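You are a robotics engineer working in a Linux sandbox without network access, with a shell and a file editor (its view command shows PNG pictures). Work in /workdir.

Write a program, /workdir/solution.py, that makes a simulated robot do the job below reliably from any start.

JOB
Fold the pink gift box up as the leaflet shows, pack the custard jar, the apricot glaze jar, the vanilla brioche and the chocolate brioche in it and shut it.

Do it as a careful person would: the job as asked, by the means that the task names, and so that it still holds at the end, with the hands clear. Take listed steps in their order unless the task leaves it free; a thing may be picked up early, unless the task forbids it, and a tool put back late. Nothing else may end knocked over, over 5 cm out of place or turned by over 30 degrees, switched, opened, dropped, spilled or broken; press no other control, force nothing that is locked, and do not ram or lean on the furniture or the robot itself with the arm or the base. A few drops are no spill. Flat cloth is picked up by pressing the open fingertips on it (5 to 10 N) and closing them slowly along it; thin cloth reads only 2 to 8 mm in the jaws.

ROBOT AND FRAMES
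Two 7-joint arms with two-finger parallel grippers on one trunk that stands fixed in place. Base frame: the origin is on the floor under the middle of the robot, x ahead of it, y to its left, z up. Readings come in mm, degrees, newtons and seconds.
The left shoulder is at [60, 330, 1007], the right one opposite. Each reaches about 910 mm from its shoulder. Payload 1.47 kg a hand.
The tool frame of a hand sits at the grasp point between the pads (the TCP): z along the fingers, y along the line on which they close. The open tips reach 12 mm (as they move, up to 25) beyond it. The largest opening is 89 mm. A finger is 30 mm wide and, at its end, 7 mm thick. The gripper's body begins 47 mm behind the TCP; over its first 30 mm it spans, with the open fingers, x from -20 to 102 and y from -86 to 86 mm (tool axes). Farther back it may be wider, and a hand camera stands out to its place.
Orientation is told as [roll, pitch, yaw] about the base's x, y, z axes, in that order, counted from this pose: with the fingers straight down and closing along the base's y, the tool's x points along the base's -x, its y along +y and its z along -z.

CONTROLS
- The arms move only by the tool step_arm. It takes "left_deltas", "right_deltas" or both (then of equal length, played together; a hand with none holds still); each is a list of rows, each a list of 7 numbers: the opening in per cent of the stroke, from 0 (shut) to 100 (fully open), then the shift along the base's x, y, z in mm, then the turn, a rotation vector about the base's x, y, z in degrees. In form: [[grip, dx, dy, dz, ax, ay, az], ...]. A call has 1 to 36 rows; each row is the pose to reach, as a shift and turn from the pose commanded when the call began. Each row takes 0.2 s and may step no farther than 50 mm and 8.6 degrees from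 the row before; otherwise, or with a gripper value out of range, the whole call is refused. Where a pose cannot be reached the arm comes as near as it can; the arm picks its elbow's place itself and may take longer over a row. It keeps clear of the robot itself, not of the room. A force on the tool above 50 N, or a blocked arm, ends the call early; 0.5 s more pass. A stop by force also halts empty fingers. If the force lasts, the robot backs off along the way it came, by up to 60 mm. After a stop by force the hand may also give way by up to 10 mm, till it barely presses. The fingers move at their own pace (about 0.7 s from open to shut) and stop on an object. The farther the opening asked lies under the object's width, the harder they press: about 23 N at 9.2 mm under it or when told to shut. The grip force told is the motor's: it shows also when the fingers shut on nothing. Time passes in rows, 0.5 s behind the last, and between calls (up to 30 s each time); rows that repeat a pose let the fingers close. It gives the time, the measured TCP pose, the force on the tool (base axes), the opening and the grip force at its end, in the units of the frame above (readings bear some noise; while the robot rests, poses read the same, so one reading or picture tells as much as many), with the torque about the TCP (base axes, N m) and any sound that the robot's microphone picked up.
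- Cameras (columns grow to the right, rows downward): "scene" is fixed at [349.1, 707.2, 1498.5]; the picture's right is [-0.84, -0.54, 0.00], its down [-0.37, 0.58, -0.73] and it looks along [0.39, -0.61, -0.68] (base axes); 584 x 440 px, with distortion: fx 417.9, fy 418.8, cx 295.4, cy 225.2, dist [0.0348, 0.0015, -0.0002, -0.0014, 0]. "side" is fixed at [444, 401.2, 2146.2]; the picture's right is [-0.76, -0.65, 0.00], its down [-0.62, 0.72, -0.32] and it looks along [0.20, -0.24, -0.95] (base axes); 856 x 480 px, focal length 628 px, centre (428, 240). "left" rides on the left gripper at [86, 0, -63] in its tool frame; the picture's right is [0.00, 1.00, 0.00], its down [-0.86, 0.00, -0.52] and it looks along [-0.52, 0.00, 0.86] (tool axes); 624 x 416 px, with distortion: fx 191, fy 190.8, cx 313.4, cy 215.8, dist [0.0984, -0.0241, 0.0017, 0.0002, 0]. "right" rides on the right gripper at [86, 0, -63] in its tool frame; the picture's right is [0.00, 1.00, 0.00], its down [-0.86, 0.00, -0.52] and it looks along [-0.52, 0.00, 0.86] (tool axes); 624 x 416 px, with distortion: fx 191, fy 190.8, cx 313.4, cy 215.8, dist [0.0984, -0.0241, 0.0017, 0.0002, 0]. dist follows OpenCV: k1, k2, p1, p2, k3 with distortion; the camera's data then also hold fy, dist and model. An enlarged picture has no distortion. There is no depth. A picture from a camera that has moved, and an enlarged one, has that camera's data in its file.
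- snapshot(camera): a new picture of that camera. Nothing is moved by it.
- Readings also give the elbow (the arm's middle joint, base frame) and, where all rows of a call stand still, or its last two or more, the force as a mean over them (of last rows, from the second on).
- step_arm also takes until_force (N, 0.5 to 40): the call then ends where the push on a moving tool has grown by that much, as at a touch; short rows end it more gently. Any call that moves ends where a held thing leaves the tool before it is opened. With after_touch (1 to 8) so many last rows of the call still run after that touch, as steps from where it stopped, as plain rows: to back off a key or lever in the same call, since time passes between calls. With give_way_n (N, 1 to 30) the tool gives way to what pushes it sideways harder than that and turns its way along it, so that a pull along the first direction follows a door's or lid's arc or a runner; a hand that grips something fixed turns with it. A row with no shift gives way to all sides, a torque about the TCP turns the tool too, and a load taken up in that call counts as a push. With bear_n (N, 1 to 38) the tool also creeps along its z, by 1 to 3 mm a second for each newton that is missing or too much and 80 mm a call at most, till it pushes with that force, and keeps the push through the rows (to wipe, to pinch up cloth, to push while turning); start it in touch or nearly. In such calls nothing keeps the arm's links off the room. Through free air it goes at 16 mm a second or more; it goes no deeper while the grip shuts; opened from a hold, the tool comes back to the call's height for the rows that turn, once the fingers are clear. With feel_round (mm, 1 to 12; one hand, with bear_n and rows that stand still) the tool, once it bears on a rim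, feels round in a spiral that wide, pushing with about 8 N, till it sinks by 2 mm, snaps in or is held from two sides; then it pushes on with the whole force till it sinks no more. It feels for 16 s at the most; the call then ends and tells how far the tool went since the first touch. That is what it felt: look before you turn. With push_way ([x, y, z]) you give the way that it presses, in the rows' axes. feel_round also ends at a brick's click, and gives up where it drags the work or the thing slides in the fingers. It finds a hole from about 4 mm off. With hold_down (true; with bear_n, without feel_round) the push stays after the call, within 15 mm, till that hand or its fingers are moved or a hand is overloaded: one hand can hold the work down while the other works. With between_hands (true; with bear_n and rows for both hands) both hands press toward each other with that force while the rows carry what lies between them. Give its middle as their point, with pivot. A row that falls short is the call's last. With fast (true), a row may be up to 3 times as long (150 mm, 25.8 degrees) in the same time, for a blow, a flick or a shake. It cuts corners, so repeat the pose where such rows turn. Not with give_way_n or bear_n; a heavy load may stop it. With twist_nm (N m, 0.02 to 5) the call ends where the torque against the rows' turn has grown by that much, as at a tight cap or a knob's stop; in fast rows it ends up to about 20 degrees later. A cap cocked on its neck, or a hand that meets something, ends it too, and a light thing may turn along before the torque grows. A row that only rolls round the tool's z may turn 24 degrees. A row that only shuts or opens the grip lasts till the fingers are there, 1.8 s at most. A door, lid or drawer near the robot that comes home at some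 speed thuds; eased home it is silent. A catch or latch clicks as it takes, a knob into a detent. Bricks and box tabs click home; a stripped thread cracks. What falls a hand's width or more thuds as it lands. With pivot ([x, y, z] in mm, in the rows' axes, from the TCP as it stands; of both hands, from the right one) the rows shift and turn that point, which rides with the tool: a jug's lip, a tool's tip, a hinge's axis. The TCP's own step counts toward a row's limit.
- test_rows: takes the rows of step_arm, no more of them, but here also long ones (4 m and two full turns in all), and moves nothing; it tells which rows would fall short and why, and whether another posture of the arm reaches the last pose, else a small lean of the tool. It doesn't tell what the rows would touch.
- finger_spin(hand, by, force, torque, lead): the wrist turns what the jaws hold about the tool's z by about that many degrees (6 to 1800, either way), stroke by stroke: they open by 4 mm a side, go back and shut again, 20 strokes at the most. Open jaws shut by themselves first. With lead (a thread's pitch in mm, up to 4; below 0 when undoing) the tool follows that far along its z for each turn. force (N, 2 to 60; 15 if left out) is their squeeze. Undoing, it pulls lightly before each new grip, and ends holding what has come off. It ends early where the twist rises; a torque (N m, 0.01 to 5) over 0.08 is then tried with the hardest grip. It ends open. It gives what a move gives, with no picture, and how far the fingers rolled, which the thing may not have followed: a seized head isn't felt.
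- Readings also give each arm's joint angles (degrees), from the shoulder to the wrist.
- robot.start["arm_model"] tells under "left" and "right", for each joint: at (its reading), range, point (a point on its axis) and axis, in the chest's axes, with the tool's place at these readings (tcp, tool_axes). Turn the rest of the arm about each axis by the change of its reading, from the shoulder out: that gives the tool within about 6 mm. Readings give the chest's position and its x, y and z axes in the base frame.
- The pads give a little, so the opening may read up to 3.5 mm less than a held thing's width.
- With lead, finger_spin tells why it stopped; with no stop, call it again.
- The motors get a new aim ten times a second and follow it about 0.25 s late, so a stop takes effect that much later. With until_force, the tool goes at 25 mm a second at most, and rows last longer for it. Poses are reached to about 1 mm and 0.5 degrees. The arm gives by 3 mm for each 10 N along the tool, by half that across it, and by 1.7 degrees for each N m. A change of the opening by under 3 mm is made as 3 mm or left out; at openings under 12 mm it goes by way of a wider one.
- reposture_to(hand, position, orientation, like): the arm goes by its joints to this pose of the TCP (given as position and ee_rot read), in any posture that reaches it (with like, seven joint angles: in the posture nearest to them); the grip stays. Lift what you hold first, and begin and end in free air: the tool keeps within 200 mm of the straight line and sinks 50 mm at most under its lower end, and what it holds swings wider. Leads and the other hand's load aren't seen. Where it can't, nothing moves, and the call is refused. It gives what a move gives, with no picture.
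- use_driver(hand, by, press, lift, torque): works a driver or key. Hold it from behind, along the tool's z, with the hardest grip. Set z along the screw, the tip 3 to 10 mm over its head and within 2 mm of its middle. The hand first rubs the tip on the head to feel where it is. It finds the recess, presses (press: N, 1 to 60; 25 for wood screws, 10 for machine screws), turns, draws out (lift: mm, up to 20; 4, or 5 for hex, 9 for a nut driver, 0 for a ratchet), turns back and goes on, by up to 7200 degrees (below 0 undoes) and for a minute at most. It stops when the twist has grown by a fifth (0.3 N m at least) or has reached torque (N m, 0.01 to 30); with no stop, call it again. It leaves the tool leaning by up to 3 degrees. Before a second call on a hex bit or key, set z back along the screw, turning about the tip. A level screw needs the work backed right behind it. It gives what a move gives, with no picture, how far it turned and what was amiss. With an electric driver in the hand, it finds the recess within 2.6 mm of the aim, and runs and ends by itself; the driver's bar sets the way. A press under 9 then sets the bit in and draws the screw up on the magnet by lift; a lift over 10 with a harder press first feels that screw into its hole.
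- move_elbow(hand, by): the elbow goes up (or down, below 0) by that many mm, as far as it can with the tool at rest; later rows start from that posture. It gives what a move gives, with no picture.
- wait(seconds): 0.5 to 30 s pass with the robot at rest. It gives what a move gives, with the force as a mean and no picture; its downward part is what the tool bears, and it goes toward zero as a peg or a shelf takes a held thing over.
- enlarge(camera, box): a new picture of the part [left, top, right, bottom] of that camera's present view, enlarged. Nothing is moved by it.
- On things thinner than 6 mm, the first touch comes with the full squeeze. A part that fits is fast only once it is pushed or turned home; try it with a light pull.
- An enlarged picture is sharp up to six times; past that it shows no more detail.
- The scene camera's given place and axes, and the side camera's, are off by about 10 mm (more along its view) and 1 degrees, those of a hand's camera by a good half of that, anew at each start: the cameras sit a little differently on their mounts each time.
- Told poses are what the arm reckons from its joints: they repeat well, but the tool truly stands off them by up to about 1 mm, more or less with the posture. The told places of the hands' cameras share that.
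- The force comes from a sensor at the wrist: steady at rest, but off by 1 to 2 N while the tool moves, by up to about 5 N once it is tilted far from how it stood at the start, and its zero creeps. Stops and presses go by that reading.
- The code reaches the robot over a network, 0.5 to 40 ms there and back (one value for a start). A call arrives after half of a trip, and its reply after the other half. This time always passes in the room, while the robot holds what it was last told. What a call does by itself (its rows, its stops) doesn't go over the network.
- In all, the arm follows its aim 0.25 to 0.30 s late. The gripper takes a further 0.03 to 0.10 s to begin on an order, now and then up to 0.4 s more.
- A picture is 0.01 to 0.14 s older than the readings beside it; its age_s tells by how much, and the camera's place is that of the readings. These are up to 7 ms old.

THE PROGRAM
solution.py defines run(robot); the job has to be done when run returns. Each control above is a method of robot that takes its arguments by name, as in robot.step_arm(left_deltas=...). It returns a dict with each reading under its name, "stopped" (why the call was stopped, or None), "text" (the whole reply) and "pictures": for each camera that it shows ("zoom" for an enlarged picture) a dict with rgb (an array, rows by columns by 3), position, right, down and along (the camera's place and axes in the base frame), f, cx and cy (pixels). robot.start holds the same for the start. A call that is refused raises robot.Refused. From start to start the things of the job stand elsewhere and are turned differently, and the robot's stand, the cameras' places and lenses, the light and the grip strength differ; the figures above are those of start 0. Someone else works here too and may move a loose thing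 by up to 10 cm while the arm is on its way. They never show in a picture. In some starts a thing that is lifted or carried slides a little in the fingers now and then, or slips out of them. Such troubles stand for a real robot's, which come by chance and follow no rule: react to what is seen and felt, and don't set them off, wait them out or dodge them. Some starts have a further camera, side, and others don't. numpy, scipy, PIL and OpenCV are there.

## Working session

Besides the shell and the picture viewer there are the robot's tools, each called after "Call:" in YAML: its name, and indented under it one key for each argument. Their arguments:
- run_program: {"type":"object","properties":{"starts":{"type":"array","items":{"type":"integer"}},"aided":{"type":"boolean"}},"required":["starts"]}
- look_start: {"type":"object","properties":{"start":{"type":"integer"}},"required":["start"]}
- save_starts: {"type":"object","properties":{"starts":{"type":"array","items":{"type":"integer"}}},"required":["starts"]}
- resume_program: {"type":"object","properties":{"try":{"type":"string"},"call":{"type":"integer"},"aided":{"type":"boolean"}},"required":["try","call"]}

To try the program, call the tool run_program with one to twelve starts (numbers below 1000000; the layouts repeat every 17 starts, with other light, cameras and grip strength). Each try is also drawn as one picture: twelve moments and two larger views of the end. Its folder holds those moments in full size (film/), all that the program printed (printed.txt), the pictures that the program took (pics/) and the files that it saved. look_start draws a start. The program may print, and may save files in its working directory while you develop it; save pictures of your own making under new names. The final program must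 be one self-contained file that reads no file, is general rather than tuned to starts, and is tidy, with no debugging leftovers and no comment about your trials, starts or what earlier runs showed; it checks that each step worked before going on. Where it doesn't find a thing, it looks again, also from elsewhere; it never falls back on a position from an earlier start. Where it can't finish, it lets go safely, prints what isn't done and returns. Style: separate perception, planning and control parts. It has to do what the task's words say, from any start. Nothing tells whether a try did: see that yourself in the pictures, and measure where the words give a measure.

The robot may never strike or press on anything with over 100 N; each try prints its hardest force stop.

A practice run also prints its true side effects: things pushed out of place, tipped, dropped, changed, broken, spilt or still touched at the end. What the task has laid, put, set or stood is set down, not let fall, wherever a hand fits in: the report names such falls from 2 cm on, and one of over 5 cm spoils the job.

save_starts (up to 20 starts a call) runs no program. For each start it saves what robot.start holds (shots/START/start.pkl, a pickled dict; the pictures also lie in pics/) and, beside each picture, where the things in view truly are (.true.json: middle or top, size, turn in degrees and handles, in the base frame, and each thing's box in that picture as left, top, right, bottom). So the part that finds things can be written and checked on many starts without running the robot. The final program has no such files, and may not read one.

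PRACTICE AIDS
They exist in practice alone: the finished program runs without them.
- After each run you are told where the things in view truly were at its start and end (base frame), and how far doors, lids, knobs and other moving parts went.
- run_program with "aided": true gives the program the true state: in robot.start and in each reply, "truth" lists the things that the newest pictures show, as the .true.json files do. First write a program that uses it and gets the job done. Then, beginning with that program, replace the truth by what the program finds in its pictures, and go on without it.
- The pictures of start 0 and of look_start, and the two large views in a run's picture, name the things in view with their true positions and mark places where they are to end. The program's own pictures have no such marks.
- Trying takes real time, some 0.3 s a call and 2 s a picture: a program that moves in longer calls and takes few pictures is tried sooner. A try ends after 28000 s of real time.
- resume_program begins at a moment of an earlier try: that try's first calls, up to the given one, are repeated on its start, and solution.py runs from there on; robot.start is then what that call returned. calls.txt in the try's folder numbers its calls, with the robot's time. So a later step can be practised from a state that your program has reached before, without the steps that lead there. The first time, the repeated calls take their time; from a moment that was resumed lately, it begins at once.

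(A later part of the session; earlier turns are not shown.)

Call:
run_program:
  starts: [119,120,121,122,123,124,125,126,127,128]
  aided: false

```text
start 119: the program ran to its end; ended at 915 s after 444 calls; force stops 0; side effects: none; picture: runs/100_start119/film.png
truly, at the start (base frame, mm): pink gift box middle [562.0, 131.0, 741.0], turned -84.0 degrees; custard jar middle [673.0, -223.0, 774.0], turned -175.0 degrees; pink gift box inside top [566.0, 132.0, 743.0], turned -84.0 degrees; apricot glaze jar middle [771.0, -304.0, 774.0], turned -175.0 degrees; vanilla brioche middle [762.0, -215.0, 774.0], turned 5.0 degrees; chocolate brioche middle [681.0, -313.0, 774.0], turned 5.0 degrees; pink gift box left outer wall middle [548.0, 270.0, 741.0], turned to 0.0 degrees (shut 90.0, open 0.0); pink gift box back wall middle [661.0, 141.0, 741.0], turned to -0.0 degrees (shut 90.0, open 0.0); pink gift box left back ear middle [647.0, 269.0, 741.0], turned to 0.0 degrees (shut 90.0, open 0.0); pink gift box left wall top middle [544.0, 308.0, 741.0], turned to 0.0 degrees (shut 90.0, open 0.0); pink gift box front wall middle [463.0, 121.0, 741.0], turned to 0.0 degrees (shut 90.0, open 0.0); pink gift box left front ear middle [451.0, 249.0, 741.0], turned to -0.0 degrees (shut 90.0, open 0.0); pink gift box left inner wall middle [540.0, 346.0, 741.0], turned to 0.0 degrees (shut 90.0, open 0.0); pink gift box left lid wing middle [747.0, 270.0, 741.0], turned to 0.0 degrees (shut 90.0, open 0.0); pink gift box lid middle [759.0, 151.0, 741.0], turned to -0.0 degrees (shut 90.0, open 0.0); pink gift box right back ear middle [673.0, 13.0, 741.0], turned to 0.0 degrees (shut 90.0, open 0.0)
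truly, at the end (base frame, mm): pink gift box middle [568.0, 119.0, 741.0], turned -90.0 degrees; custard jar middle [598.0, 159.0, 765.0], turned 173.0 degrees; pink gift box inside top [572.0, 119.0, 743.0], turned -90.0 degrees; apricot glaze jar middle [600.0, 76.0, 765.0], turned -173.0 degrees; vanilla brioche middle [543.0, 158.0, 765.0], turned -5.0 degrees; chocolate brioche middle [542.0, 79.0, 765.0], turned -3.0 degrees; pink gift box left wall top middle [568.0, 219.0, 812.0], turned to 92.3 degrees (shut 90.0, open 0.0); pink gift box left front ear middle [532.0, 219.0, 776.0], turned to 89.6 degrees (shut 90.0, open 0.0); pink gift box left outer wall middle [568.0, 222.0, 777.0], turned to 89.6 degrees (shut 90.0, open 0.0)
truly, parts that move: pink gift box left outer wall turns from 90 (shut) to 0 (open) degrees: 0 at the start, 0 to 90.4 on the way, 89.6 at the end; pink gift box back wall turns from 90 (shut) to 0 (open) degrees: -0 at the start, -1 to 137.7 on the way, 90.7 at the end; pink gift box left back ear turns from 90 (shut) to 0 (open) degrees: 0 at the start, -5.7 to 141.5 on the way, 89.6 at the end; pink gift box left wall top turns from 90 (shut) to 0 (open) degrees: 0 at the start, 0 to 99.3 on the way, 92.3 at the end; pink gift box front wall turns from 90 (shut) to 0 (open) degrees: 0 at the start, -4.8 to 134.5 on the way, 89.3 at the end; pink gift box left front ear turns from 90 (shut) to 0 (open) degrees: -0 at the start, -0.6 to 140.2 on the way, 89.6 at the end; pink gift box left inner wall turns from 90 (shut) to 0 (open) degrees: 0 at the start, 0 to 100.5 on the way, 87.1 at the end; pink gift box left lid wing turns from 90 (shut) to 0 (open) degrees: 0 at the start, -6.4 to 100.1 on the way, 89.2 at the end
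Trouble in packing the chocolate brioche: the chocolate brioche is not in the hand
The box is folded, packed and shut.

start 120: the program ran to its end; ended at 933 s after 457 calls; force stops 0; side effects: none; picture: runs/100_start120/film.png
truly, at the start (base frame, mm): pink gift box middle [588.0, 241.0, 741.0], turned -142.0 degrees; custard jar middle [520.0, -201.0, 774.0], turned -140.0 degrees; pink gift box inside top [591.0, 238.0, 743.0], turned -142.0 degrees; apricot glaze jar middle [647.0, -213.0, 774.0], turned -140.0 degrees; vanilla brioche middle [589.0, -144.0, 774.0], turned 40.0 degrees; chocolate brioche middle [577.0, -271.0, 774.0], turned 40.0 degrees; pink gift box right wall top middle [447.0, 132.0, 741.0], turned to 0.0 degrees (shut 90.0, open 0.0); pink gift box right outer wall middle [478.0, 156.0, 741.0], turned to 0.0 degrees (shut 90.0, open 0.0); pink gift box right inner wall middle [417.0, 109.0, 741.0], turned to 0.0 degrees (shut 90.0, open 0.0); pink gift box right front ear middle [427.0, 240.0, 741.0], turned to -0.0 degrees (shut 90.0, open 0.0); pink gift box right back ear middle [546.0, 84.0, 741.0], turned to 0.0 degrees (shut 90.0, open 0.0); pink gift box front wall middle [528.0, 319.0, 741.0], turned to 0.0 degrees (shut 90.0, open 0.0); pink gift box back wall middle [649.0, 162.0, 741.0], turned to -0.0 degrees (shut 90.0, open 0.0); small serving board middle [583.0, -207.0, 746.0], turned -140.0 degrees; pink gift box right lid wing middle [615.0, 11.0, 741.0], turned to 0.0 degrees (shut 90.0, open 0.0); pink gift box lid middle [709.0, 84.0, 741.0], turned to 0.0 degrees (shut 90.0, open 0.0)
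truly, at the end (base frame, mm): pink gift box middle [518.0, 159.0, 741.0], turned -88.0 degrees; custard jar middle [548.0, 200.0, 765.0], turned -163.0 degrees; pink gift box inside top [522.0, 159.0, 743.0], turned -88.0 degrees; apricot glaze jar middle [554.0, 123.0, 765.0], turned -149.0 degrees; vanilla brioche middle [493.0, 200.0, 765.0], turned 19.0 degrees; chocolate brioche middle [497.0, 119.0, 765.0], turned 36.0 degrees; pink gift box left wall top middle [514.0, 259.0, 812.0], turned to 92.4 degrees (shut 90.0, open 0.0); pink gift box left front ear middle [479.0, 258.0, 776.0], turned to 89.6 degrees (shut 90.0, open 0.0); pink gift box left outer wall middle [514.0, 263.0, 777.0], turned to 89.6 degrees (shut 90.0, open 0.0); pink gift box left lid wing middle [516.0, 252.0, 783.0], turned to 89.2 degrees (shut 90.0, open 0.0); pink gift box left inner wall middle [515.0, 256.0, 777.0], turned to 87.0 degrees (shut 90.0, open 0.0); pink gift box left back ear middle [549.0, 261.0, 775.0], turned to 89.6 degrees (shut 90.0, open 0.0)
truly, parts that move: pink gift box right wall top turns from 90 (shut) to 0 (open) degrees: 0 at the start, 0 to 98.5 on the way, 91.7 at the end; pink gift box right outer wall turns from 90 (shut) to 0 (open) degrees: 0 at the start, 0 to 90.4 on the way, 89.6 at the end; pink gift box right inner wall turns from 90 (shut) to 0 (open) degrees: 0 at the start, 0 to 100.5 on the way, 87.8 at the end; pink gift box right front ear turns from 90 (shut) to 0 (open) degrees: -0 at the start, -1.3 to 141.3 on the way, 89.6 at the end; pink gift box right back ear turns from 90 (shut) to 0 (open) degrees: 0 at the start, -1.3 to 141.8 on the way, 89.6 at the end; pink gift box front wall turns from 90 (shut) to 0 (open) degrees: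 0 at the start, -4.6 to 135 on the way, 89.3 at the end; pink gift box back wall turns from 90 (shut) to 0 (open) degrees: -0 at the start, -0.9 to 137.4 on the way, 90.6 at the end; pink gift box right lid wing turns from 90 (shut) to 0 (open) degrees: 0 at the start, -0.8 to 99.1 on the way, 89.2 at the end
The box is folded, packed and shut.

start 121: the program ran to its end; ended at 1014 s after 505 calls; force stops 0; side effects: none; picture: runs/100_start121/film.png
truly, at the start (base frame, mm): pink gift box middle [510.0, 241.0, 741.0], turned -106.0 degrees; custard jar middle [641.0, -64.0, 774.0], turned 93.0 degrees; pink gift box inside top [514.0, 240.0, 743.0], turned -106.0 degrees; apricot glaze jar middle [556.0, -159.0, 774.0], turned 93.0 degrees; vanilla brioche middle [646.0, -153.0, 774.0], turned -87.0 degrees; chocolate brioche middle [551.0, -69.0, 774.0], turned -87.0 degrees; pink gift box front wall middle [415.0, 268.0, 741.0], turned to 0.0 degrees (shut 90.0, open 0.0); pink gift box left front ear middle [452.0, 392.0, 741.0], turned to -0.0 degrees (shut 90.0, open 0.0); pink gift box left outer wall middle [549.0, 374.0, 741.0], turned to 0.0 degrees (shut 90.0, open 0.0); pink gift box left wall top middle [560.0, 412.0, 741.0], turned to 0.0 degrees (shut 90.0, open 0.0); pink gift box back wall middle [606.0, 213.0, 741.0], turned to -0.0 degrees (shut 90.0, open 0.0); pink gift box right front ear middle [380.0, 144.0, 741.0], turned to -0.0 degrees (shut 90.0, open 0.0); pink gift box left back ear middle [641.0, 337.0, 741.0], turned to 0.0 degrees (shut 90.0, open 0.0); pink gift box right outer wall middle [472.0, 107.0, 741.0], turned to 0.0 degrees (shut 90.0, open 0.0); pink gift box left inner wall middle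 [570.0, 449.0, 741.0], turned to 0.0 degrees (shut 90.0, open 0.0); pink gift box right wall top middle [461.0, 70.0, 741.0], turned to 0.0 degrees (shut 90.0, open 0.0)
truly, at the end (base frame, mm): pink gift box middle [478.0, 220.0, 741.0], turned -89.0 degrees; custard jar middle [509.0, 260.0, 765.0], turned 69.0 degrees; pink gift box inside top [482.0, 220.0, 743.0], turned -89.0 degrees; apricot glaze jar middle [514.0, 185.0, 765.0], turned 73.0 degrees; vanilla brioche middle [458.0, 261.0, 765.0], turned -144.0 degrees; chocolate brioche middle [456.0, 181.0, 765.0], turned -114.0 degrees; pink gift box left wall top middle [477.0, 320.0, 812.0], turned to 91.4 degrees (shut 90.0, open 0.0); pink gift box left front ear middle [442.0, 320.0, 776.0], turned to 89.6 degrees (shut 90.0, open 0.0); pink gift box left outer wall middle [477.0, 323.0, 777.0], turned to 89.6 degrees (shut 90.0, open 0.0); pink gift box left lid wing middle [478.0, 312.0, 783.0], turned to 89.2 degrees (shut 90.0, open 0.0); pink gift box left inner wall middle [477.0, 316.0, 777.0], turned to 88.0 degrees (shut 90.0, open 0.0); pink gift box left back ear middle [512.0, 320.0, 775.0], turned to 89.6 degrees (shut 90.0, open 0.0); pink gift box lid middle [479.0, 220.0, 810.0], turned to 91.5 degrees (shut 90.0, open 0.0); pink gift box front wall middle [414.0, 219.0, 777.0], turned to 89.3 degrees (shut 90.0, open 0.0); pink gift box tuck flap middle [417.0, 219.0, 776.0], turned to 88.1 degrees (shut 90.0, open 0.0); pink gift box back wall middle [542.0, 221.0, 777.0], turned to 90.7 degrees (shut 90.0, open 0.0)
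truly, parts that move: pink gift box front wall turns from 90 (shut) to 0 (open) degrees: 0 at the start, -4.9 to 136.1 on the way, 89.3 at the end; pink gift box left front ear turns from 90 (shut) to 0 (open) degrees: -0 at the start, -3.1 to 140.7 on the way, 89.6 at the end; pink gift box left outer wall turns from 90 (shut) to 0 (open) degrees: 0 at the start, 0 to 90.4 on the way, 89.6 at the end; pink gift box left wall top turns from 90 (shut) to 0 (open) degrees: 0 at the start, -0.1 to 99.5 on the way, 91.4 at the end; pink gift box back wall turns from 90 (shut) to 0 (open) degrees: -0 at the start, -1.1 to 137.9 on the way, 90.7 at the end; pink gift box right front ear turns from 90 (shut) to 0 (open) degrees: -0 at the start, -3.1 to 140 on the way, 89.6 at the end; pink gift box left back ear turns from 90 (shut) to 0 (open) degrees: 0 at the start, -6 to 140.2 on the way, 89.6 at the end; pink gift box right outer wall turns from 90 (shut) to 0 (open) degrees: 0 at the start, 0 to 90.4 on the way, 89.6 at the end
Trouble in packing the vanilla brioche: stopped in row 1 (right hand): the held thing left the tool; the commanded pose is now the measured one
The box is folded, packed and shut.

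start 122: the program ran to its end; ended at 1145 s after 620 calls; force stops 0; side effects: none; picture: runs/100_start122/film.png
truly, at the start (base frame, mm): pink gift box middle [534.0, 247.0, 741.0], turned -75.0 degrees; custard jar middle [516.0, -77.0, 774.0], turned -164.0 degrees; pink gift box inside top [537.0, 248.0, 743.0], turned -75.0 degrees; apricot glaze jar middle [627.0, -139.0, 774.0], turned -164.0 degrees; vanilla brioche middle [602.0, -52.0, 774.0], turned 16.0 degrees; chocolate brioche middle [541.0, -164.0, 774.0], turned 16.0 degrees; pink gift box front wall middle [437.0, 222.0, 741.0], turned to 0.0 degrees (shut 90.0, open 0.0); pink gift box left front ear middle [406.0, 347.0, 741.0], turned to -0.0 degrees (shut 90.0, open 0.0); small serving board middle [571.0, -108.0, 746.0], turned -164.0 degrees; pink gift box left outer wall middle [498.0, 382.0, 741.0], turned to 0.0 degrees (shut 90.0, open 0.0); pink gift box left wall top middle [488.0, 419.0, 741.0], turned to 0.0 degrees (shut 90.0, open 0.0); pink gift box right front ear middle [471.0, 98.0, 741.0], turned to -0.0 degrees (shut 90.0, open 0.0); pink gift box back wall middle [630.0, 272.0, 741.0], turned to -0.0 degrees (shut 90.0, open 0.0); pink gift box right outer wall middle [569.0, 113.0, 741.0], turned to 0.0 degrees (shut 90.0, open 0.0); pink gift box left inner wall middle [479.0, 456.0, 741.0], turned to 0.0 degrees (shut 90.0, open 0.0); pink gift box left back ear middle [596.0, 397.0, 741.0], turned to 0.0 degrees (shut 90.0, open 0.0)
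truly, at the end (base frame, mm): pink gift box middle [519.0, 245.0, 741.0], turned -89.0 degrees; custard jar middle [549.0, 286.0, 765.0], turned 169.0 degrees; pink gift box inside top [523.0, 245.0, 743.0], turned -89.0 degrees; apricot glaze jar middle [549.0, 209.0, 765.0], turned 177.0 degrees; vanilla brioche middle [495.0, 287.0, 765.0], turned -32.0 degrees; chocolate brioche middle [495.0, 208.0, 765.0], turned -77.0 degrees; pink gift box left wall top middle [517.0, 345.0, 812.0], turned to 92.9 degrees (shut 90.0, open 0.0); pink gift box left front ear middle [482.0, 345.0, 776.0], turned to 89.6 degrees (shut 90.0, open 0.0); pink gift box left lid wing middle [518.0, 338.0, 783.0], turned to 89.2 degrees (shut 90.0, open 0.0); pink gift box left outer wall middle [517.0, 349.0, 777.0], turned to 89.6 degrees (shut 90.0, open 0.0); pink gift box left inner wall middle [517.0, 342.0, 777.0], turned to 86.5 degrees (shut 90.0, open 0.0); pink gift box left back ear middle [552.0, 346.0, 775.0], turned to 89.6 degrees (shut 90.0, open 0.0); pink gift box lid middle [519.0, 245.0, 810.0], turned to 91.1 degrees (shut 90.0, open 0.0); pink gift box front wall middle [454.0, 244.0, 777.0], turned to 89.3 degrees (shut 90.0, open 0.0); pink gift box tuck flap middle [457.0, 244.0, 776.0], turned to 88.5 degrees (shut 90.0, open 0.0); pink gift box back wall middle [582.0, 246.0, 777.0], turned to 91.0 degrees (shut 90.0, open 0.0)
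truly, parts that move: pink gift box front wall turns from 90 (shut) to 0 (open) degrees: 0 at the start, -4.6 to 135.4 on the way, 89.3 at the end; pink gift box left front ear turns from 90 (shut) to 0 (open) degrees: -0 at the start, -2 to 139.7 on the way, 89.6 at the end; pink gift box left outer wall turns from 90 (shut) to 0 (open) degrees: 0 at the start, 0 to 90.4 on the way, 89.6 at the end; pink gift box left wall top turns from 90 (shut) to 0 (open) degrees: 0 at the start, -0.1 to 99.3 on the way, 92.9 at the end; pink gift box right front ear turns from 90 (shut) to 0 (open) degrees: -0 at the start, -2 to 140.1 on the way, 89.6 at the end; pink gift box back wall turns from 90 (shut) to 0 (open) degrees: -0 at the start, -0.9 to 138.1 on the way, 91 at the end; pink gift box right outer wall turns from 90 (shut) to 0 (open) degrees: 0 at the start, 0 to 90.4 on the way, 89.6 at the end; pink gift box left inner wall turns from 90 (shut) to 0 (open) degrees: 0 at the start, 0 to 100.3 on the way, 86.5 at the end
Trouble in packing the vanilla brioche: stopped in row 10 (right hand): the held thing left the tool; the commanded pose is now the measured one
Trouble in packing the vanilla brioche: stopped in row 2 (right hand): the held thing left the tool; the commanded pose is now the measured one
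Trouble in packing the chocolate brioche: the chocolate brioche is not in the hand
Trouble in packing the chocolate brioche: the chocolate brioche is not in the hand
The box is folded, packed and shut.

start 123: the program ran to its end; ended at 933 s after 444 calls; force stops 0; side effects: none; picture: runs/100_start123/film.png
truly, at the start (base frame, mm): pink gift box middle [569.0, 332.0, 741.0], turned -64.0 degrees; custard jar middle [574.0, -136.0, 774.0], turned 47.0 degrees; pink gift box inside top [572.0, 333.0, 743.0], turned -64.0 degrees; apricot glaze jar middle [447.0, -139.0, 774.0], turned 47.0 degrees; vanilla brioche middle [512.0, -201.0, 774.0], turned -133.0 degrees; chocolate brioche middle [509.0, -74.0, 774.0], turned -133.0 degrees; pink gift box front wall middle [479.0, 289.0, 741.0], turned to 0.0 degrees (shut 90.0, open 0.0); small serving board middle [511.0, -137.0, 746.0], turned 47.0 degrees; pink gift box left front ear middle [424.0, 405.0, 741.0], turned to -0.0 degrees (shut 90.0, open 0.0); pink gift box right front ear middle [536.0, 173.0, 741.0], turned to -0.0 degrees (shut 90.0, open 0.0); pink gift box left outer wall middle [508.0, 457.0, 741.0], turned to 0.0 degrees (shut 90.0, open 0.0); pink gift box right outer wall middle [629.0, 206.0, 741.0], turned to 0.0 degrees (shut 90.0, open 0.0); pink gift box left wall top middle [491.0, 492.0, 741.0], turned to 0.0 degrees (shut 90.0, open 0.0); pink gift box back wall middle [658.0, 375.0, 741.0], turned to -0.0 degrees (shut 90.0, open 0.0); pink gift box right wall top middle [646.0, 171.0, 741.0], turned to 0.0 degrees (shut 90.0, open 0.0); pink gift box left inner wall middle [475.0, 526.0, 741.0], turned to 0.0 degrees (shut 90.0, open 0.0)
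truly, at the end (base frame, mm): pink gift box middle [473.0, 213.0, 741.0], turned -90.0 degrees; custard jar middle [505.0, 253.0, 765.0], turned 25.0 degrees; pink gift box inside top [477.0, 213.0, 743.0], turned -90.0 degrees; apricot glaze jar middle [505.0, 175.0, 765.0], turned -21.0 degrees; vanilla brioche middle [451.0, 254.0, 765.0], turned -148.0 degrees; chocolate brioche middle [452.0, 174.0, 765.0], turned -163.0 degrees; pink gift box left wall top middle [473.0, 313.0, 812.0], turned to 93.0 degrees (shut 90.0, open 0.0); pink gift box left front ear middle [438.0, 313.0, 776.0], turned to 89.6 degrees (shut 90.0, open 0.0); pink gift box left outer wall middle [473.0, 316.0, 777.0], turned to 89.6 degrees (shut 90.0, open 0.0); pink gift box left lid wing middle [474.0, 305.0, 783.0], turned to 89.2 degrees (shut 90.0, open 0.0); pink gift box left inner wall middle [473.0, 309.0, 777.0], turned to 86.4 degrees (shut 90.0, open 0.0); pink gift box left back ear middle [508.0, 313.0, 775.0], turned to 89.6 degrees (shut 90.0, open 0.0); pink gift box lid middle [474.0, 213.0, 810.0], turned to 91.2 degrees (shut 90.0, open 0.0); pink gift box front wall middle [409.0, 213.0, 777.0], turned to 89.3 degrees (shut 90.0, open 0.0); pink gift box tuck flap middle [412.0, 213.0, 776.0], turned to 88.5 degrees (shut 90.0, open 0.0); pink gift box back wall middle [537.0, 213.0, 777.0], turned to 90.9 degrees (shut 90.0, open 0.0)
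truly, parts that move: pink gift box front wall turns from 90 (shut) to 0 (open) degrees: 0 at the start, -4.4 to 134.8 on the way, 89.3 at the end; pink gift box left front ear turns from 90 (shut) to 0 (open) degrees: -0 at the start, -1.1 to 138.7 on the way, 89.6 at the end; pink gift box right front ear turns from 90 (shut) to 0 (open) degrees: -0 at the start, -1.1 to 140.5 on the way, 89.6 at the end; pink gift box left outer wall turns from 90 (shut) to 0 (open) degrees: 0 at the start, 0 to 90.4 on the way, 89.6 at the end; pink gift box right outer wall turns from 90 (shut) to 0 (open) degrees: 0 at the start, 0 to 90.4 on the way, 89.6 at the end; pink gift box left wall top turns from 90 (shut) to 0 (open) degrees: 0 at the start, 0 to 99.5 on the way, 93 at the end; pink gift box back wall turns from 90 (shut) to 0 (open) degrees: -0 at the start, -0.8 to 137.7 on the way, 90.9 at the end; pink gift box right wall top turns from 90 (shut) to 0 (open) degrees: 0 at the start, 0 to 99.2 on the way, 93.6 at the end
The box is folded, packed and shut.

start 124: the program ran to its end; ended at 874 s after 382 calls; force stops 0; side effects: none; picture: runs/100_start124/film.png
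truly, at the start (base frame, mm): pink gift box middle [575.0, 218.0, 741.0], turned -77.0 degrees; custard jar middle [618.0, -290.0, 774.0], turned -47.0 degrees; pink gift box inside top [579.0, 219.0, 743.0], turned -77.0 degrees; apricot glaze jar middle [623.0, -163.0, 774.0], turned -47.0 degrees; vanilla brioche middle [557.0, -224.0, 774.0], turned 133.0 degrees; chocolate brioche middle [684.0, -229.0, 774.0], turned 133.0 degrees; pink gift box front wall middle [478.0, 196.0, 741.0], turned to 0.0 degrees (shut 90.0, open 0.0); pink gift box right outer wall middle [606.0, 82.0, 741.0], turned to 0.0 degrees (shut 90.0, open 0.0); pink gift box right front ear middle [508.0, 70.0, 741.0], turned to -0.0 degrees (shut 90.0, open 0.0); pink gift box back wall middle [672.0, 240.0, 741.0], turned to -0.0 degrees (shut 90.0, open 0.0); pink gift box right wall top middle [615.0, 45.0, 741.0], turned to 0.0 degrees (shut 90.0, open 0.0); pink gift box right back ear middle [699.0, 114.0, 741.0], turned to 0.0 degrees (shut 90.0, open 0.0); pink gift box left outer wall middle [544.0, 353.0, 741.0], turned to 0.0 degrees (shut 90.0, open 0.0); pink gift box left front ear middle [450.0, 321.0, 741.0], turned to -0.0 degrees (shut 90.0, open 0.0); pink gift box right inner wall middle [623.0, 7.0, 741.0], turned to 0.0 degrees (shut 90.0, open 0.0); pink gift box left back ear middle [642.0, 365.0, 741.0], turned to 0.0 degrees (shut 90.0, open 0.0)
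truly, at the end (base frame, mm): pink gift box middle [581.0, 141.0, 741.0], turned -90.0 degrees; custard jar middle [618.0, -290.0, 774.0], turned -47.0 degrees; pink gift box inside top [585.0, 141.0, 743.0], turned -90.0 degrees; apricot glaze jar middle [623.0, -163.0, 774.0], turned -47.0 degrees; vanilla brioche middle [557.0, -224.0, 774.0], turned 133.0 degrees; chocolate brioche middle [684.0, -229.0, 774.0], turned 133.0 degrees; pink gift box left lid wing middle [660.0, 259.0, 874.0], turned to -5.3 degrees (shut 90.0, open 0.0); pink gift box left wall top middle [581.0, 241.0, 812.0], turned to 92.8 degrees (shut 90.0, open 0.0); pink gift box left front ear middle [546.0, 241.0, 775.0], turned to 89.6 degrees (shut 90.0, open 0.0); pink gift box left outer wall middle [581.0, 244.0, 777.0], turned to 89.6 degrees (shut 90.0, open 0.0); pink gift box left inner wall middle [581.0, 237.0, 777.0], turned to 86.6 degrees (shut 90.0, open 0.0)
truly, parts that move: pink gift box front wall turns from 90 (shut) to 0 (open) degrees: 0 at the start, -4.8 to 134 on the way, 90.4 at the end; pink gift box right outer wall turns from 90 (shut) to 0 (open) degrees: 0 at the start, 0 to 90.3 on the way, 22.7 at the end; pink gift box right front ear turns from 90 (shut) to 0 (open) degrees: -0 at the start, -0 to 141.4 on the way, 86.3 at the end; pink gift box back wall turns from 90 (shut) to 0 (open) degrees: -0 at the start, -1 to 137.2 on the way, 87.6 at the end; pink gift box right wall top turns from 90 (shut) to 0 (open) degrees: 0 at the start, 0 to 99.5 on the way, 58.3 at the end; pink gift box right back ear turns from 90 (shut) to 0 (open) degrees: 0 at the start, -1.2 to 141 on the way, 82.5 at the end; pink gift box left outer wall turns from 90 (shut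) to 0 (open) degrees: 0 at the start, 0 to 90.4 on the way, 89.6 at the end; pink gift box left front ear turns from 90 (shut) to 0 (open) degrees: -0 at the start, -0 to 139.1 on the way, 89.6 at the end
Trouble in folding the right wall: a pose is out of reach
Trouble in folding the right wall: the right wall is not locked
Trouble in folding the right wall: the right wall is not locked
Trouble in folding the right wall: the right wall is not locked
Not done: folding the right wall, packing the custard jar, packing the apricot glaze jar, packing the vanilla brioche, packing the chocolate brioche, folding the tuck flap, folding the lid's wings, shutting the lid

start 125: the program ran to its end; ended at 976 s after 480 calls; force stops 0; side effects: none; picture: runs/100_start125/film.png
truly, at the start (base frame, mm): pink gift box middle [511.0, 21.0, 741.0], turned -59.0 degrees; custard jar middle [476.0, -360.0, 774.0], turned 6.0 degrees; pink gift box inside top [514.0, 23.0, 743.0], turned -59.0 degrees; apricot glaze jar middle [377.0, -280.0, 774.0], turned 6.0 degrees; vanilla brioche middle [386.0, -369.0, 774.0], turned -174.0 degrees; chocolate brioche middle [466.0, -270.0, 774.0], turned -174.0 degrees; small serving board middle [426.0, -320.0, 746.0], turned 6.0 degrees; pink gift box left front ear middle [361.0, 81.0, 741.0], turned to -0.0 degrees (shut 90.0, open 0.0); pink gift box front wall middle [426.0, -30.0, 741.0], turned to 0.0 degrees (shut 90.0, open 0.0); pink gift box left outer wall middle [440.0, 140.0, 741.0], turned to 0.0 degrees (shut 90.0, open 0.0); pink gift box left wall top middle [420.0, 174.0, 741.0], turned to 0.0 degrees (shut 90.0, open 0.0); pink gift box left inner wall middle [400.0, 207.0, 741.0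], turned to 0.0 degrees (shut 90.0, open 0.0); pink gift box left back ear middle [529.0, 182.0, 741.0], turned to 0.0 degrees (shut 90.0, open 0.0); pink gift box back wall middle [597.0, 72.0, 741.0], turned to -0.0 degrees (shut 90.0, open 0.0); pink gift box right front ear middle [493.0, -140.0, 741.0], turned to -0.0 degrees (shut 90.0, open 0.0); pink gift box right outer wall middle [582.0, -98.0, 741.0], turned to 0.0 degrees (shut 90.0, open 0.0)
truly, at the end (base frame, mm): pink gift box middle [476.0, 122.0, 741.0], turned -89.0 degrees; custard jar middle [507.0, 163.0, 765.0], turned -37.0 degrees; pink gift box inside top [480.0, 122.0, 743.0], turned -89.0 degrees; apricot glaze jar middle [510.0, 83.0, 765.0], turned -80.0 degrees; vanilla brioche middle [451.0, 161.0, 765.0], turned 113.0 degrees; chocolate brioche middle [454.0, 81.0, 765.0], turned 131.0 degrees; small serving board middle [426.0, -320.0, 746.0], turned 6.0 degrees; pink gift box left wall top middle [474.0, 222.0, 813.0], turned to 89.6 degrees (shut 90.0, open 0.0); pink gift box left front ear middle [439.0, 221.0, 776.0], turned to 89.6 degrees (shut 90.0, open 0.0); pink gift box left outer wall middle [474.0, 225.0, 777.0], turned to 89.6 degrees (shut 90.0, open 0.0); pink gift box left lid wing middle [476.0, 214.0, 783.0], turned to 89.2 degrees (shut 90.0, open 0.0); pink gift box left inner wall middle [474.0, 218.0, 778.0], turned to 89.9 degrees (shut 90.0, open 0.0); pink gift box left back ear middle [509.0, 222.0, 775.0], turned to 89.6 degrees (shut 90.0, open 0.0)
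truly, parts that move: pink gift box left front ear turns from 90 (shut) to 0 (open) degrees: -0 at the start, -3.8 to 144.1 on the way, 89.6 at the end; pink gift box front wall turns from 90 (shut) to 0 (open) degrees: 0 at the start, -4.7 to 136.6 on the way, 89.3 at the end; pink gift box left outer wall turns from 90 (shut) to 0 (open) degrees: 0 at the start, 0 to 90.3 on the way, 89.6 at the end; pink gift box left wall top turns from 90 (shut) to 0 (open) degrees: 0 at the start, -0.1 to 99.3 on the way, 89.6 at the end; pink gift box left inner wall turns from 90 (shut) to 0 (open) degrees: 0 at the start, 0 to 100.5 on the way, 89.9 at the end; pink gift box left back ear turns from 90 (shut) to 0 (open) degrees: 0 at the start, -6 to 141.3 on the way, 89.6 at the end; pink gift box back wall turns from 90 (shut) to 0 (open) degrees: -0 at the start, -0.9 to 137.9 on the way, 90.8 at the end; pink gift box right front ear turns from 90 (shut) to 0 (open) degrees: -0 at the start, -3.8 to 141.1 on the way, 89.6 at the end
Trouble in packing the chocolate brioche: stopped in row 19 (right hand): the held thing left the tool; the commanded pose is now the measured one
The box is folded, packed and shut.

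start 126: the program ran to its end; ended at 929 s after 453 calls; force stops 0; side effects: none; picture: runs/100_start126/film.png
truly, at the start (base frame, mm): pink gift box middle [467.0, 119.0, 741.0], turned -60.0 degrees; custard jar middle [463.0, -233.0, 774.0], turned 173.0 degrees; pink gift box inside top [470.0, 121.0, 743.0], turned -60.0 degrees; apricot glaze jar middle [541.0, -333.0, 774.0], turned 173.0 degrees; vanilla brioche middle [552.0, -244.0, 774.0], turned -7.0 degrees; chocolate brioche middle [452.0, -323.0, 774.0], turned -7.0 degrees; small serving board middle [502.0, -283.0, 746.0], turned 173.0 degrees; pink gift box front wall middle [381.0, 70.0, 741.0], turned to 0.0 degrees (shut 90.0, open 0.0); pink gift box right front ear middle [446.0, -42.0, 741.0], turned to -0.0 degrees (shut 90.0, open 0.0); pink gift box right outer wall middle [536.0, -2.0, 741.0], turned to 0.0 degrees (shut 90.0, open 0.0); pink gift box left front ear middle [318.0, 182.0, 741.0], turned to -0.0 degrees (shut 90.0, open 0.0); pink gift box right wall top middle [555.0, -35.0, 741.0], turned to 0.0 degrees (shut 90.0, open 0.0); pink gift box left outer wall middle [398.0, 240.0, 741.0], turned to 0.0 degrees (shut 90.0, open 0.0); pink gift box right inner wall middle [574.0, -69.0, 741.0], turned to 0.0 degrees (shut 90.0, open 0.0); pink gift box back wall middle [553.0, 168.0, 741.0], turned to -0.0 degrees (shut 90.0, open 0.0); pink gift box right back ear middle [616.0, 56.0, 741.0], turned to 0.0 degrees (shut 90.0, open 0.0)
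truly, at the end (base frame, mm): pink gift box middle [478.0, 120.0, 741.0], turned -88.0 degrees; custard jar middle [509.0, 160.0, 765.0], turned 113.0 degrees; pink gift box inside top [482.0, 120.0, 743.0], turned -88.0 degrees; apricot glaze jar middle [512.0, 83.0, 765.0], turned 131.0 degrees; vanilla brioche middle [453.0, 160.0, 765.0], turned -14.0 degrees; chocolate brioche middle [458.0, 80.0, 765.0], turned -45.0 degrees; pink gift box left wall top middle [474.0, 220.0, 812.0], turned to 92.3 degrees (shut 90.0, open 0.0); small serving board middle [502.0, -283.0, 746.0], turned 173.0 degrees; pink gift box left front ear middle [439.0, 219.0, 776.0], turned to 89.6 degrees (shut 90.0, open 0.0); pink gift box left outer wall middle [474.0, 223.0, 777.0], turned to 89.6 degrees (shut 90.0, open 0.0); pink gift box left lid wing middle [475.0, 212.0, 783.0], turned to 89.2 degrees (shut 90.0, open 0.0); pink gift box left inner wall middle [474.0, 216.0, 777.0], turned to 87.2 degrees (shut 90.0, open 0.0); pink gift box left back ear middle [509.0, 221.0, 775.0], turned to 89.6 degrees (shut 90.0, open 0.0)
truly, parts that move: pink gift box front wall turns from 90 (shut) to 0 (open) degrees: 0 at the start, -4.5 to 135.8 on the way, 89.3 at the end; pink gift box right front ear turns from 90 (shut) to 0 (open) degrees: -0 at the start, -2.7 to 140.1 on the way, 89.6 at the end; pink gift box right outer wall turns from 90 (shut) to 0 (open) degrees: 0 at the start, 0 to 90.4 on the way, 89.6 at the end; pink gift box left front ear turns from 90 (shut) to 0 (open) degrees: -0 at the start, -2.7 to 139.5 on the way, 89.6 at the end; pink gift box right wall top turns from 90 (shut) to 0 (open) degrees: 0 at the start, 0 to 99 on the way, 92.9 at the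 end; pink gift box left outer wall turns from 90 (shut) to 0 (open) degrees: 0 at the start, 0 to 90.4 on the way, 89.6 at the end; pink gift box right inner wall turns from 90 (shut) to 0 (open) degrees: 0 at the start, 0 to 100.6 on the way, 86.5 at the end; pink gift box back wall turns from 90 (shut) to 0 (open) degrees: -0 at the start, -0.9 to 138.5 on the way, 90.9 at the end
The box is folded, packed and shut.

start 127: the program ran to its end; ended at 729 s after 359 calls; force stops 0; side effects: none; picture: runs/100_start127/film.png
truly, at the start (base frame, mm): pink gift box middle [523.0, 218.0, 741.0], turned -128.0 degrees; custard jar middle [641.0, -337.0, 774.0], turned -53.0 degrees; pink gift box inside top [526.0, 215.0, 743.0], turned -128.0 degrees; apricot glaze jar middle [658.0, -211.0, 774.0], turned -53.0 degrees; vanilla brioche middle [587.0, -266.0, 774.0], turned 127.0 degrees; chocolate brioche middle [713.0, -282.0, 774.0], turned 127.0 degrees; pink gift box right outer wall middle [437.0, 108.0, 741.0], turned to 0.0 degrees (shut 90.0, open 0.0); pink gift box right wall top middle [414.0, 77.0, 741.0], turned to 0.0 degrees (shut 90.0, open 0.0); pink gift box right front ear middle [366.0, 176.0, 741.0], turned to -0.0 degrees (shut 90.0, open 0.0); pink gift box right inner wall middle [390.0, 47.0, 741.0], turned to 0.0 degrees (shut 90.0, open 0.0); pink gift box right back ear middle [521.0, 56.0, 741.0], turned to 0.0 degrees (shut 90.0, open 0.0); pink gift box front wall middle [444.0, 279.0, 741.0], turned to 0.0 degrees (shut 90.0, open 0.0); pink gift box back wall middle [601.0, 157.0, 741.0], turned to -0.0 degrees (shut 90.0, open 0.0); small serving board middle [650.0, -274.0, 746.0], turned -53.0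 degrees; pink gift box right lid wing middle [606.0, 3.0, 741.0], turned to 0.0 degrees (shut 90.0, open 0.0); pink gift box lid middle [679.0, 97.0, 741.0], turned to 0.0 degrees (shut 90.0, open 0.0)
truly, at the end (base frame, mm): pink gift box middle [490.0, 120.0, 741.0], turned -90.0 degrees; custard jar middle [656.0, -271.0, 774.0], turned -50.0 degrees; pink gift box inside top [494.0, 120.0, 743.0], turned -90.0 degrees; apricot glaze jar middle [658.0, -210.0, 774.0], turned -53.0 degrees; vanilla brioche middle [587.0, -266.0, 774.0], turned 127.0 degrees; chocolate brioche middle [713.0, -282.0, 774.0], turned 127.0 degrees; pink gift box left lid wing middle [568.0, 239.0, 874.0], turned to -5.1 degrees (shut 90.0, open 0.0); pink gift box left wall top middle [490.0, 221.0, 812.0], turned to 90.5 degrees (shut 90.0, open 0.0); pink gift box left front ear middle [455.0, 221.0, 775.0], turned to 89.6 degrees (shut 90.0, open 0.0); pink gift box left outer wall middle [490.0, 224.0, 777.0], turned to 89.6 degrees (shut 90.0, open 0.0); pink gift box left inner wall middle [490.0, 217.0, 777.0], turned to 89.0 degrees (shut 90.0, open 0.0); pink gift box left back ear middle [526.0, 221.0, 776.0], turned to 89.6 degrees (shut 90.0, open 0.0); pink gift box tuck flap middle [581.0, 120.0, 967.0], turned to -0.0 degrees (shut 90.0, open 0.0)
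truly, parts that move: pink gift box right outer wall turns from 90 (shut) to 0 (open) degrees: 0 at the start, 0 to 90.4 on the way, 89.6 at the end; pink gift box right wall top turns from 90 (shut) to 0 (open) degrees: 0 at the start, 0 to 99.3 on the way, 91.6 at the end; pink gift box right front ear turns from 90 (shut) to 0 (open) degrees: -0 at the start, -4 to 140.4 on the way, 89.6 at the end; pink gift box right inner wall turns from 90 (shut) to 0 (open) degrees: 0 at the start, 0 to 100.5 on the way, 87.8 at the end; pink gift box right back ear turns from 90 (shut) to 0 (open) degrees: 0 at the start, -1.1 to 142.6 on the way, 89.6 at the end; pink gift box front wall turns from 90 (shut) to 0 (open) degrees: 0 at the start, -4.5 to 136.7 on the way, 90.5 at the end; pink gift box back wall turns from 90 (shut) to 0 (open) degrees: -0 at the start, -0.9 to 138.1 on the way, 89.2 at the end; pink gift box right lid wing turns from 90 (shut) to 0 (open) degrees: 0 at the start, 0 to 0 on the way, 0 at the end
Trouble in packing the custard jar: the hand cannot get round the custard jar
Trouble in packing the custard jar: the hand cannot get round the custard jar
Trouble in packing the custard jar: the hand cannot get round the custard jar
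Trouble in packing the custard jar: the hand cannot get round the custard jar
Not done: packing the custard jar, packing the apricot glaze jar, packing the vanilla brioche, packing the chocolate brioche, folding the tuck flap, folding the lid's wings, shutting the lid

start 128: the program ran to its end; ended at 928 s after 445 calls; force stops 0; side effects: none; picture: runs/100_start128/film.png
truly, at the start (base frame, mm): pink gift box middle [594.0, 304.0, 741.0], turned -72.0 degrees; custard jar middle [617.0, -63.0, 774.0], turned 69.0 degrees; pink gift box inside top [598.0, 305.0, 743.0], turned -72.0 degrees; apricot glaze jar middle [500.0, -115.0, 774.0], turned 69.0 degrees; vanilla brioche middle [584.0, -147.0, 774.0], turned -111.0 degrees; chocolate brioche middle [533.0, -31.0, 774.0], turned -111.0 degrees; small serving board middle [559.0, -89.0, 746.0], turned 69.0 degrees; pink gift box front wall middle [500.0, 273.0, 741.0], turned to 0.0 degrees (shut 90.0, open 0.0); pink gift box right front ear middle [541.0, 151.0, 741.0], turned to -0.0 degrees (shut 90.0, open 0.0); pink gift box left front ear middle [461.0, 396.0, 741.0], turned to -0.0 degrees (shut 90.0, open 0.0); pink gift box right outer wall middle [637.0, 172.0, 741.0], turned to 0.0 degrees (shut 90.0, open 0.0); pink gift box left outer wall middle [551.0, 436.0, 741.0], turned to 0.0 degrees (shut 90.0, open 0.0); pink gift box right inner wall middle [661.0, 98.0, 741.0], turned to 0.0 degrees (shut 90.0, open 0.0); pink gift box right wall top middle [649.0, 135.0, 741.0], turned to 0.0 degrees (shut 90.0, open 0.0); pink gift box left wall top middle [539.0, 473.0, 741.0], turned to 0.0 degrees (shut 90.0, open 0.0); pink gift box left inner wall middle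 [528.0, 509.0, 741.0], turned to 0.0 degrees (shut 90.0, open 0.0)
truly, at the end (base frame, mm): pink gift box middle [519.0, 243.0, 741.0], turned -89.0 degrees; custard jar middle [554.0, 281.0, 765.0], turned 45.0 degrees; pink gift box inside top [523.0, 243.0, 743.0], turned -89.0 degrees; apricot glaze jar middle [557.0, 203.0, 765.0], turned 49.0 degrees; vanilla brioche middle [496.0, 283.0, 765.0], turned -130.0 degrees; chocolate brioche middle [498.0, 203.0, 765.0], turned -143.0 degrees; pink gift box left wall top middle [517.0, 343.0, 812.0], turned to 92.9 degrees (shut 90.0, open 0.0); pink gift box left front ear middle [482.0, 343.0, 776.0], turned to 89.6 degrees (shut 90.0, open 0.0); pink gift box left outer wall middle [517.0, 347.0, 777.0], turned to 89.6 degrees (shut 90.0, open 0.0); pink gift box left lid wing middle [519.0, 336.0, 783.0], turned to 89.2 degrees (shut 90.0, open 0.0); pink gift box left inner wall middle [517.0, 340.0, 777.0], turned to 86.5 degrees (shut 90.0, open 0.0); pink gift box left back ear middle [552.0, 344.0, 775.0], turned to 89.6 degrees (shut 90.0, open 0.0); pink gift box lid middle [520.0, 243.0, 810.0], turned to 91.5 degrees (shut 90.0, open 0.0); pink gift box front wall middle [455.0, 242.0, 777.0], turned to 89.3 degrees (shut 90.0, open 0.0); pink gift box tuck flap middle [458.0, 242.0, 776.0], turned to 88.1 degrees (shut 90.0, open 0.0); pink gift box back wall middle [583.0, 244.0, 777.0], turned to 90.7 degrees (shut 90.0, open 0.0)
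truly, parts that move: pink gift box front wall turns from 90 (shut) to 0 (open) degrees: 0 at the start, -4.8 to 135.7 on the way, 89.3 at the end; pink gift box right front ear turns from 90 (shut) to 0 (open) degrees: -0 at the start, -2.4 to 137.4 on the way, 89.6 at the end; pink gift box left front ear turns from 90 (shut) to 0 (open) degrees: -0 at the start, -2.4 to 138.9 on the way, 89.6 at the end; pink gift box right outer wall turns from 90 (shut) to 0 (open) degrees: 0 at the start, 0 to 90.4 on the way, 89.6 at the end; pink gift box left outer wall turns from 90 (shut) to 0 (open) degrees: 0 at the start, 0 to 90.4 on the way, 89.6 at the end; pink gift box right inner wall turns from 90 (shut) to 0 (open) degrees: 0 at the start, 0 to 100.7 on the way, 86.3 at the end; pink gift box right wall top turns from 90 (shut) to 0 (open) degrees: 0 at the start, 0 to 99.3 on the way, 93.1 at the end; pink gift box left wall top turns from 90 (shut) to 0 (open) degrees: 0 at the start, 0 to 99.3 on the way, 92.9 at the end
The box is folded, packed and shut.
```

```bash
cd /workdir; ls runs | tail -12; tail -n 75 runs/100_start124/calls.txt | cut -c1-200
```

```text
098_start103
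099_start103
100_start119
100_start120
100_start121
100_start122
100_start123
100_start124
100_start125
100_start126
100_start127
100_start128
308 696.6 s step_arm
309 701.4 s step_arm
310 706.2 s step_arm
311 711.2 s step_arm
312 716.3 s step_arm
313 723.3 s step_arm
314 725.0 s step_arm
315 727.0 s step_arm
316 727.8 s step_arm
317 731.3 s step_arm
318 732.5 s step_arm
319 733.6 s step_arm
320 737.1 s step_arm
321 738.6 s step_arm
322 739.4 s step_arm
323 741.1 s step_arm
324 743.9 s step_arm
325 743.9 s test_rows
326 749.7 s step_arm
327 754.5 s step_arm
328 757.5 s reposture_to
329 759.5 s step_arm
330 760.9 s step_arm
331 763.9 s step_arm
332 765.1 s reposture_to
333 765.2 s snapshot
334 765.2 s snapshot
335 765.3 s enlarge
336 766.7 s step_arm
337 766.7 s snapshot
338 766.8 s snapshot
339 766.9 s enlarge
340 770.7 s step_arm
341 772.4 s step_arm
342 772.5 s test_rows
343 773.8 s step_arm
344 775.6 s step_arm
345 776.6 s step_arm
346 779.1 s step_arm
347 779.2 s test_rows
348 781.8 s step_arm
349 783.1 s step_arm
350 785.7 s step_arm
351 789.4 s step_arm
352 797.4 s step_arm
353 799.5 s step_arm
354 804.3 s step_arm
355 809.1 s step_arm
356 814.0 s step_arm
357 819.2 s step_arm
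358 826.3 s step_arm
359 828.1 s step_arm
360 830.0 s step_arm
361 830.7 s step_arm
362 835.1 s step_arm
363 836.0 s step_arm
364 837.0 s step_arm
365 840.6 s step_arm
366 842.1 s step_arm
367 842.9 s step_arm
368 843.8 s step_arm
369 846.8 s step_arm
370 846.8 s test_rows
371 852.6 s step_arm
372 856.9 s step_arm
373 859.6 s reposture_to
374 861.8 s step_arm
375 863.3 s step_arm
376 866.3 s step_arm
377 867.6 s reposture_to
378 867.6 s snapshot
379 867.7 s snapshot
380 867.8 s enlarge
381 872.5 s step_arm
382 874.1 s reposture_to
```

```bash
cd /workdir; tail -n 75 runs/100_start127/calls.txt | cut -c1-200; ls runs/100_start127/pics | tail -50 | grep png | tr '\n' ' '
```

```text
285 631.0 s test_rows
286 632.1 s step_arm
287 632.1 s snapshot
288 633.0 s step_arm
289 637.3 s step_arm
290 638.7 s step_arm
291 640.2 s step_arm
292 642.4 s step_arm
293 643.8 s reposture_to
294 643.8 s snapshot
295 643.9 s snapshot
296 643.9 s enlarge
297 646.7 s step_arm
298 646.7 s snapshot
299 647.7 s step_arm
300 647.8 s snapshot
301 648.6 s step_arm
302 651.1 s step_arm
303 651.2 s snapshot
304 652.1 s step_arm
305 652.2 s snapshot
306 657.9 s step_arm
307 658.0 s test_rows
308 659.1 s step_arm
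309 659.1 s snapshot
310 660.0 s step_arm
311 664.4 s step_arm
312 665.7 s step_arm
313 668.1 s step_arm
314 671.0 s step_arm
315 673.7 s reposture_to
316 673.7 s snapshot
317 673.8 s snapshot
318 673.8 s enlarge
319 676.6 s step_arm
320 676.6 s snapshot
321 677.6 s step_arm
322 677.6 s snapshot
323 678.5 s step_arm
324 681.1 s step_arm
325 681.1 s snapshot
326 682.1 s step_arm
327 682.2 s snapshot
328 688.0 s step_arm
329 688.0 s test_rows
330 689.2 s step_arm
331 689.2 s snapshot
332 690.0 s step_arm
333 694.4 s step_arm
334 695.7 s step_arm
335 697.3 s step_arm
336 699.5 s step_arm
337 701.5 s reposture_to
338 701.5 s snapshot
339 701.5 s snapshot
340 701.6 s enlarge
341 704.4 s step_arm
342 704.4 s snapshot
343 705.4 s step_arm
344 705.4 s snapshot
345 706.2 s step_arm
346 709.1 s step_arm
347 709.2 s snapshot
348 710.2 s step_arm
349 710.2 s snapshot
350 715.9 s step_arm
351 715.9 s test_rows
352 717.1 s step_arm
353 717.1 s snapshot
354 717.9 s step_arm
355 722.3 s step_arm
356 723.6 s step_arm
357 725.2 s step_arm
358 727.4 s step_arm
359 728.9 s reposture_to
330_right.png 337_left.png 338_right.png 339_zoom.png 341_right.png 343_right.png 346_right.png 348_right.png 353_right.png 360_left.png 361_right.png 362_zoom.png 364_right.png 366_right.png 369_right.png 371_right.png 375_right.png 383_left.png 384_right.png 385_zoom.png 387_right.png 389_right.png 392_right.png 394_right.png 398_right.png 
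```

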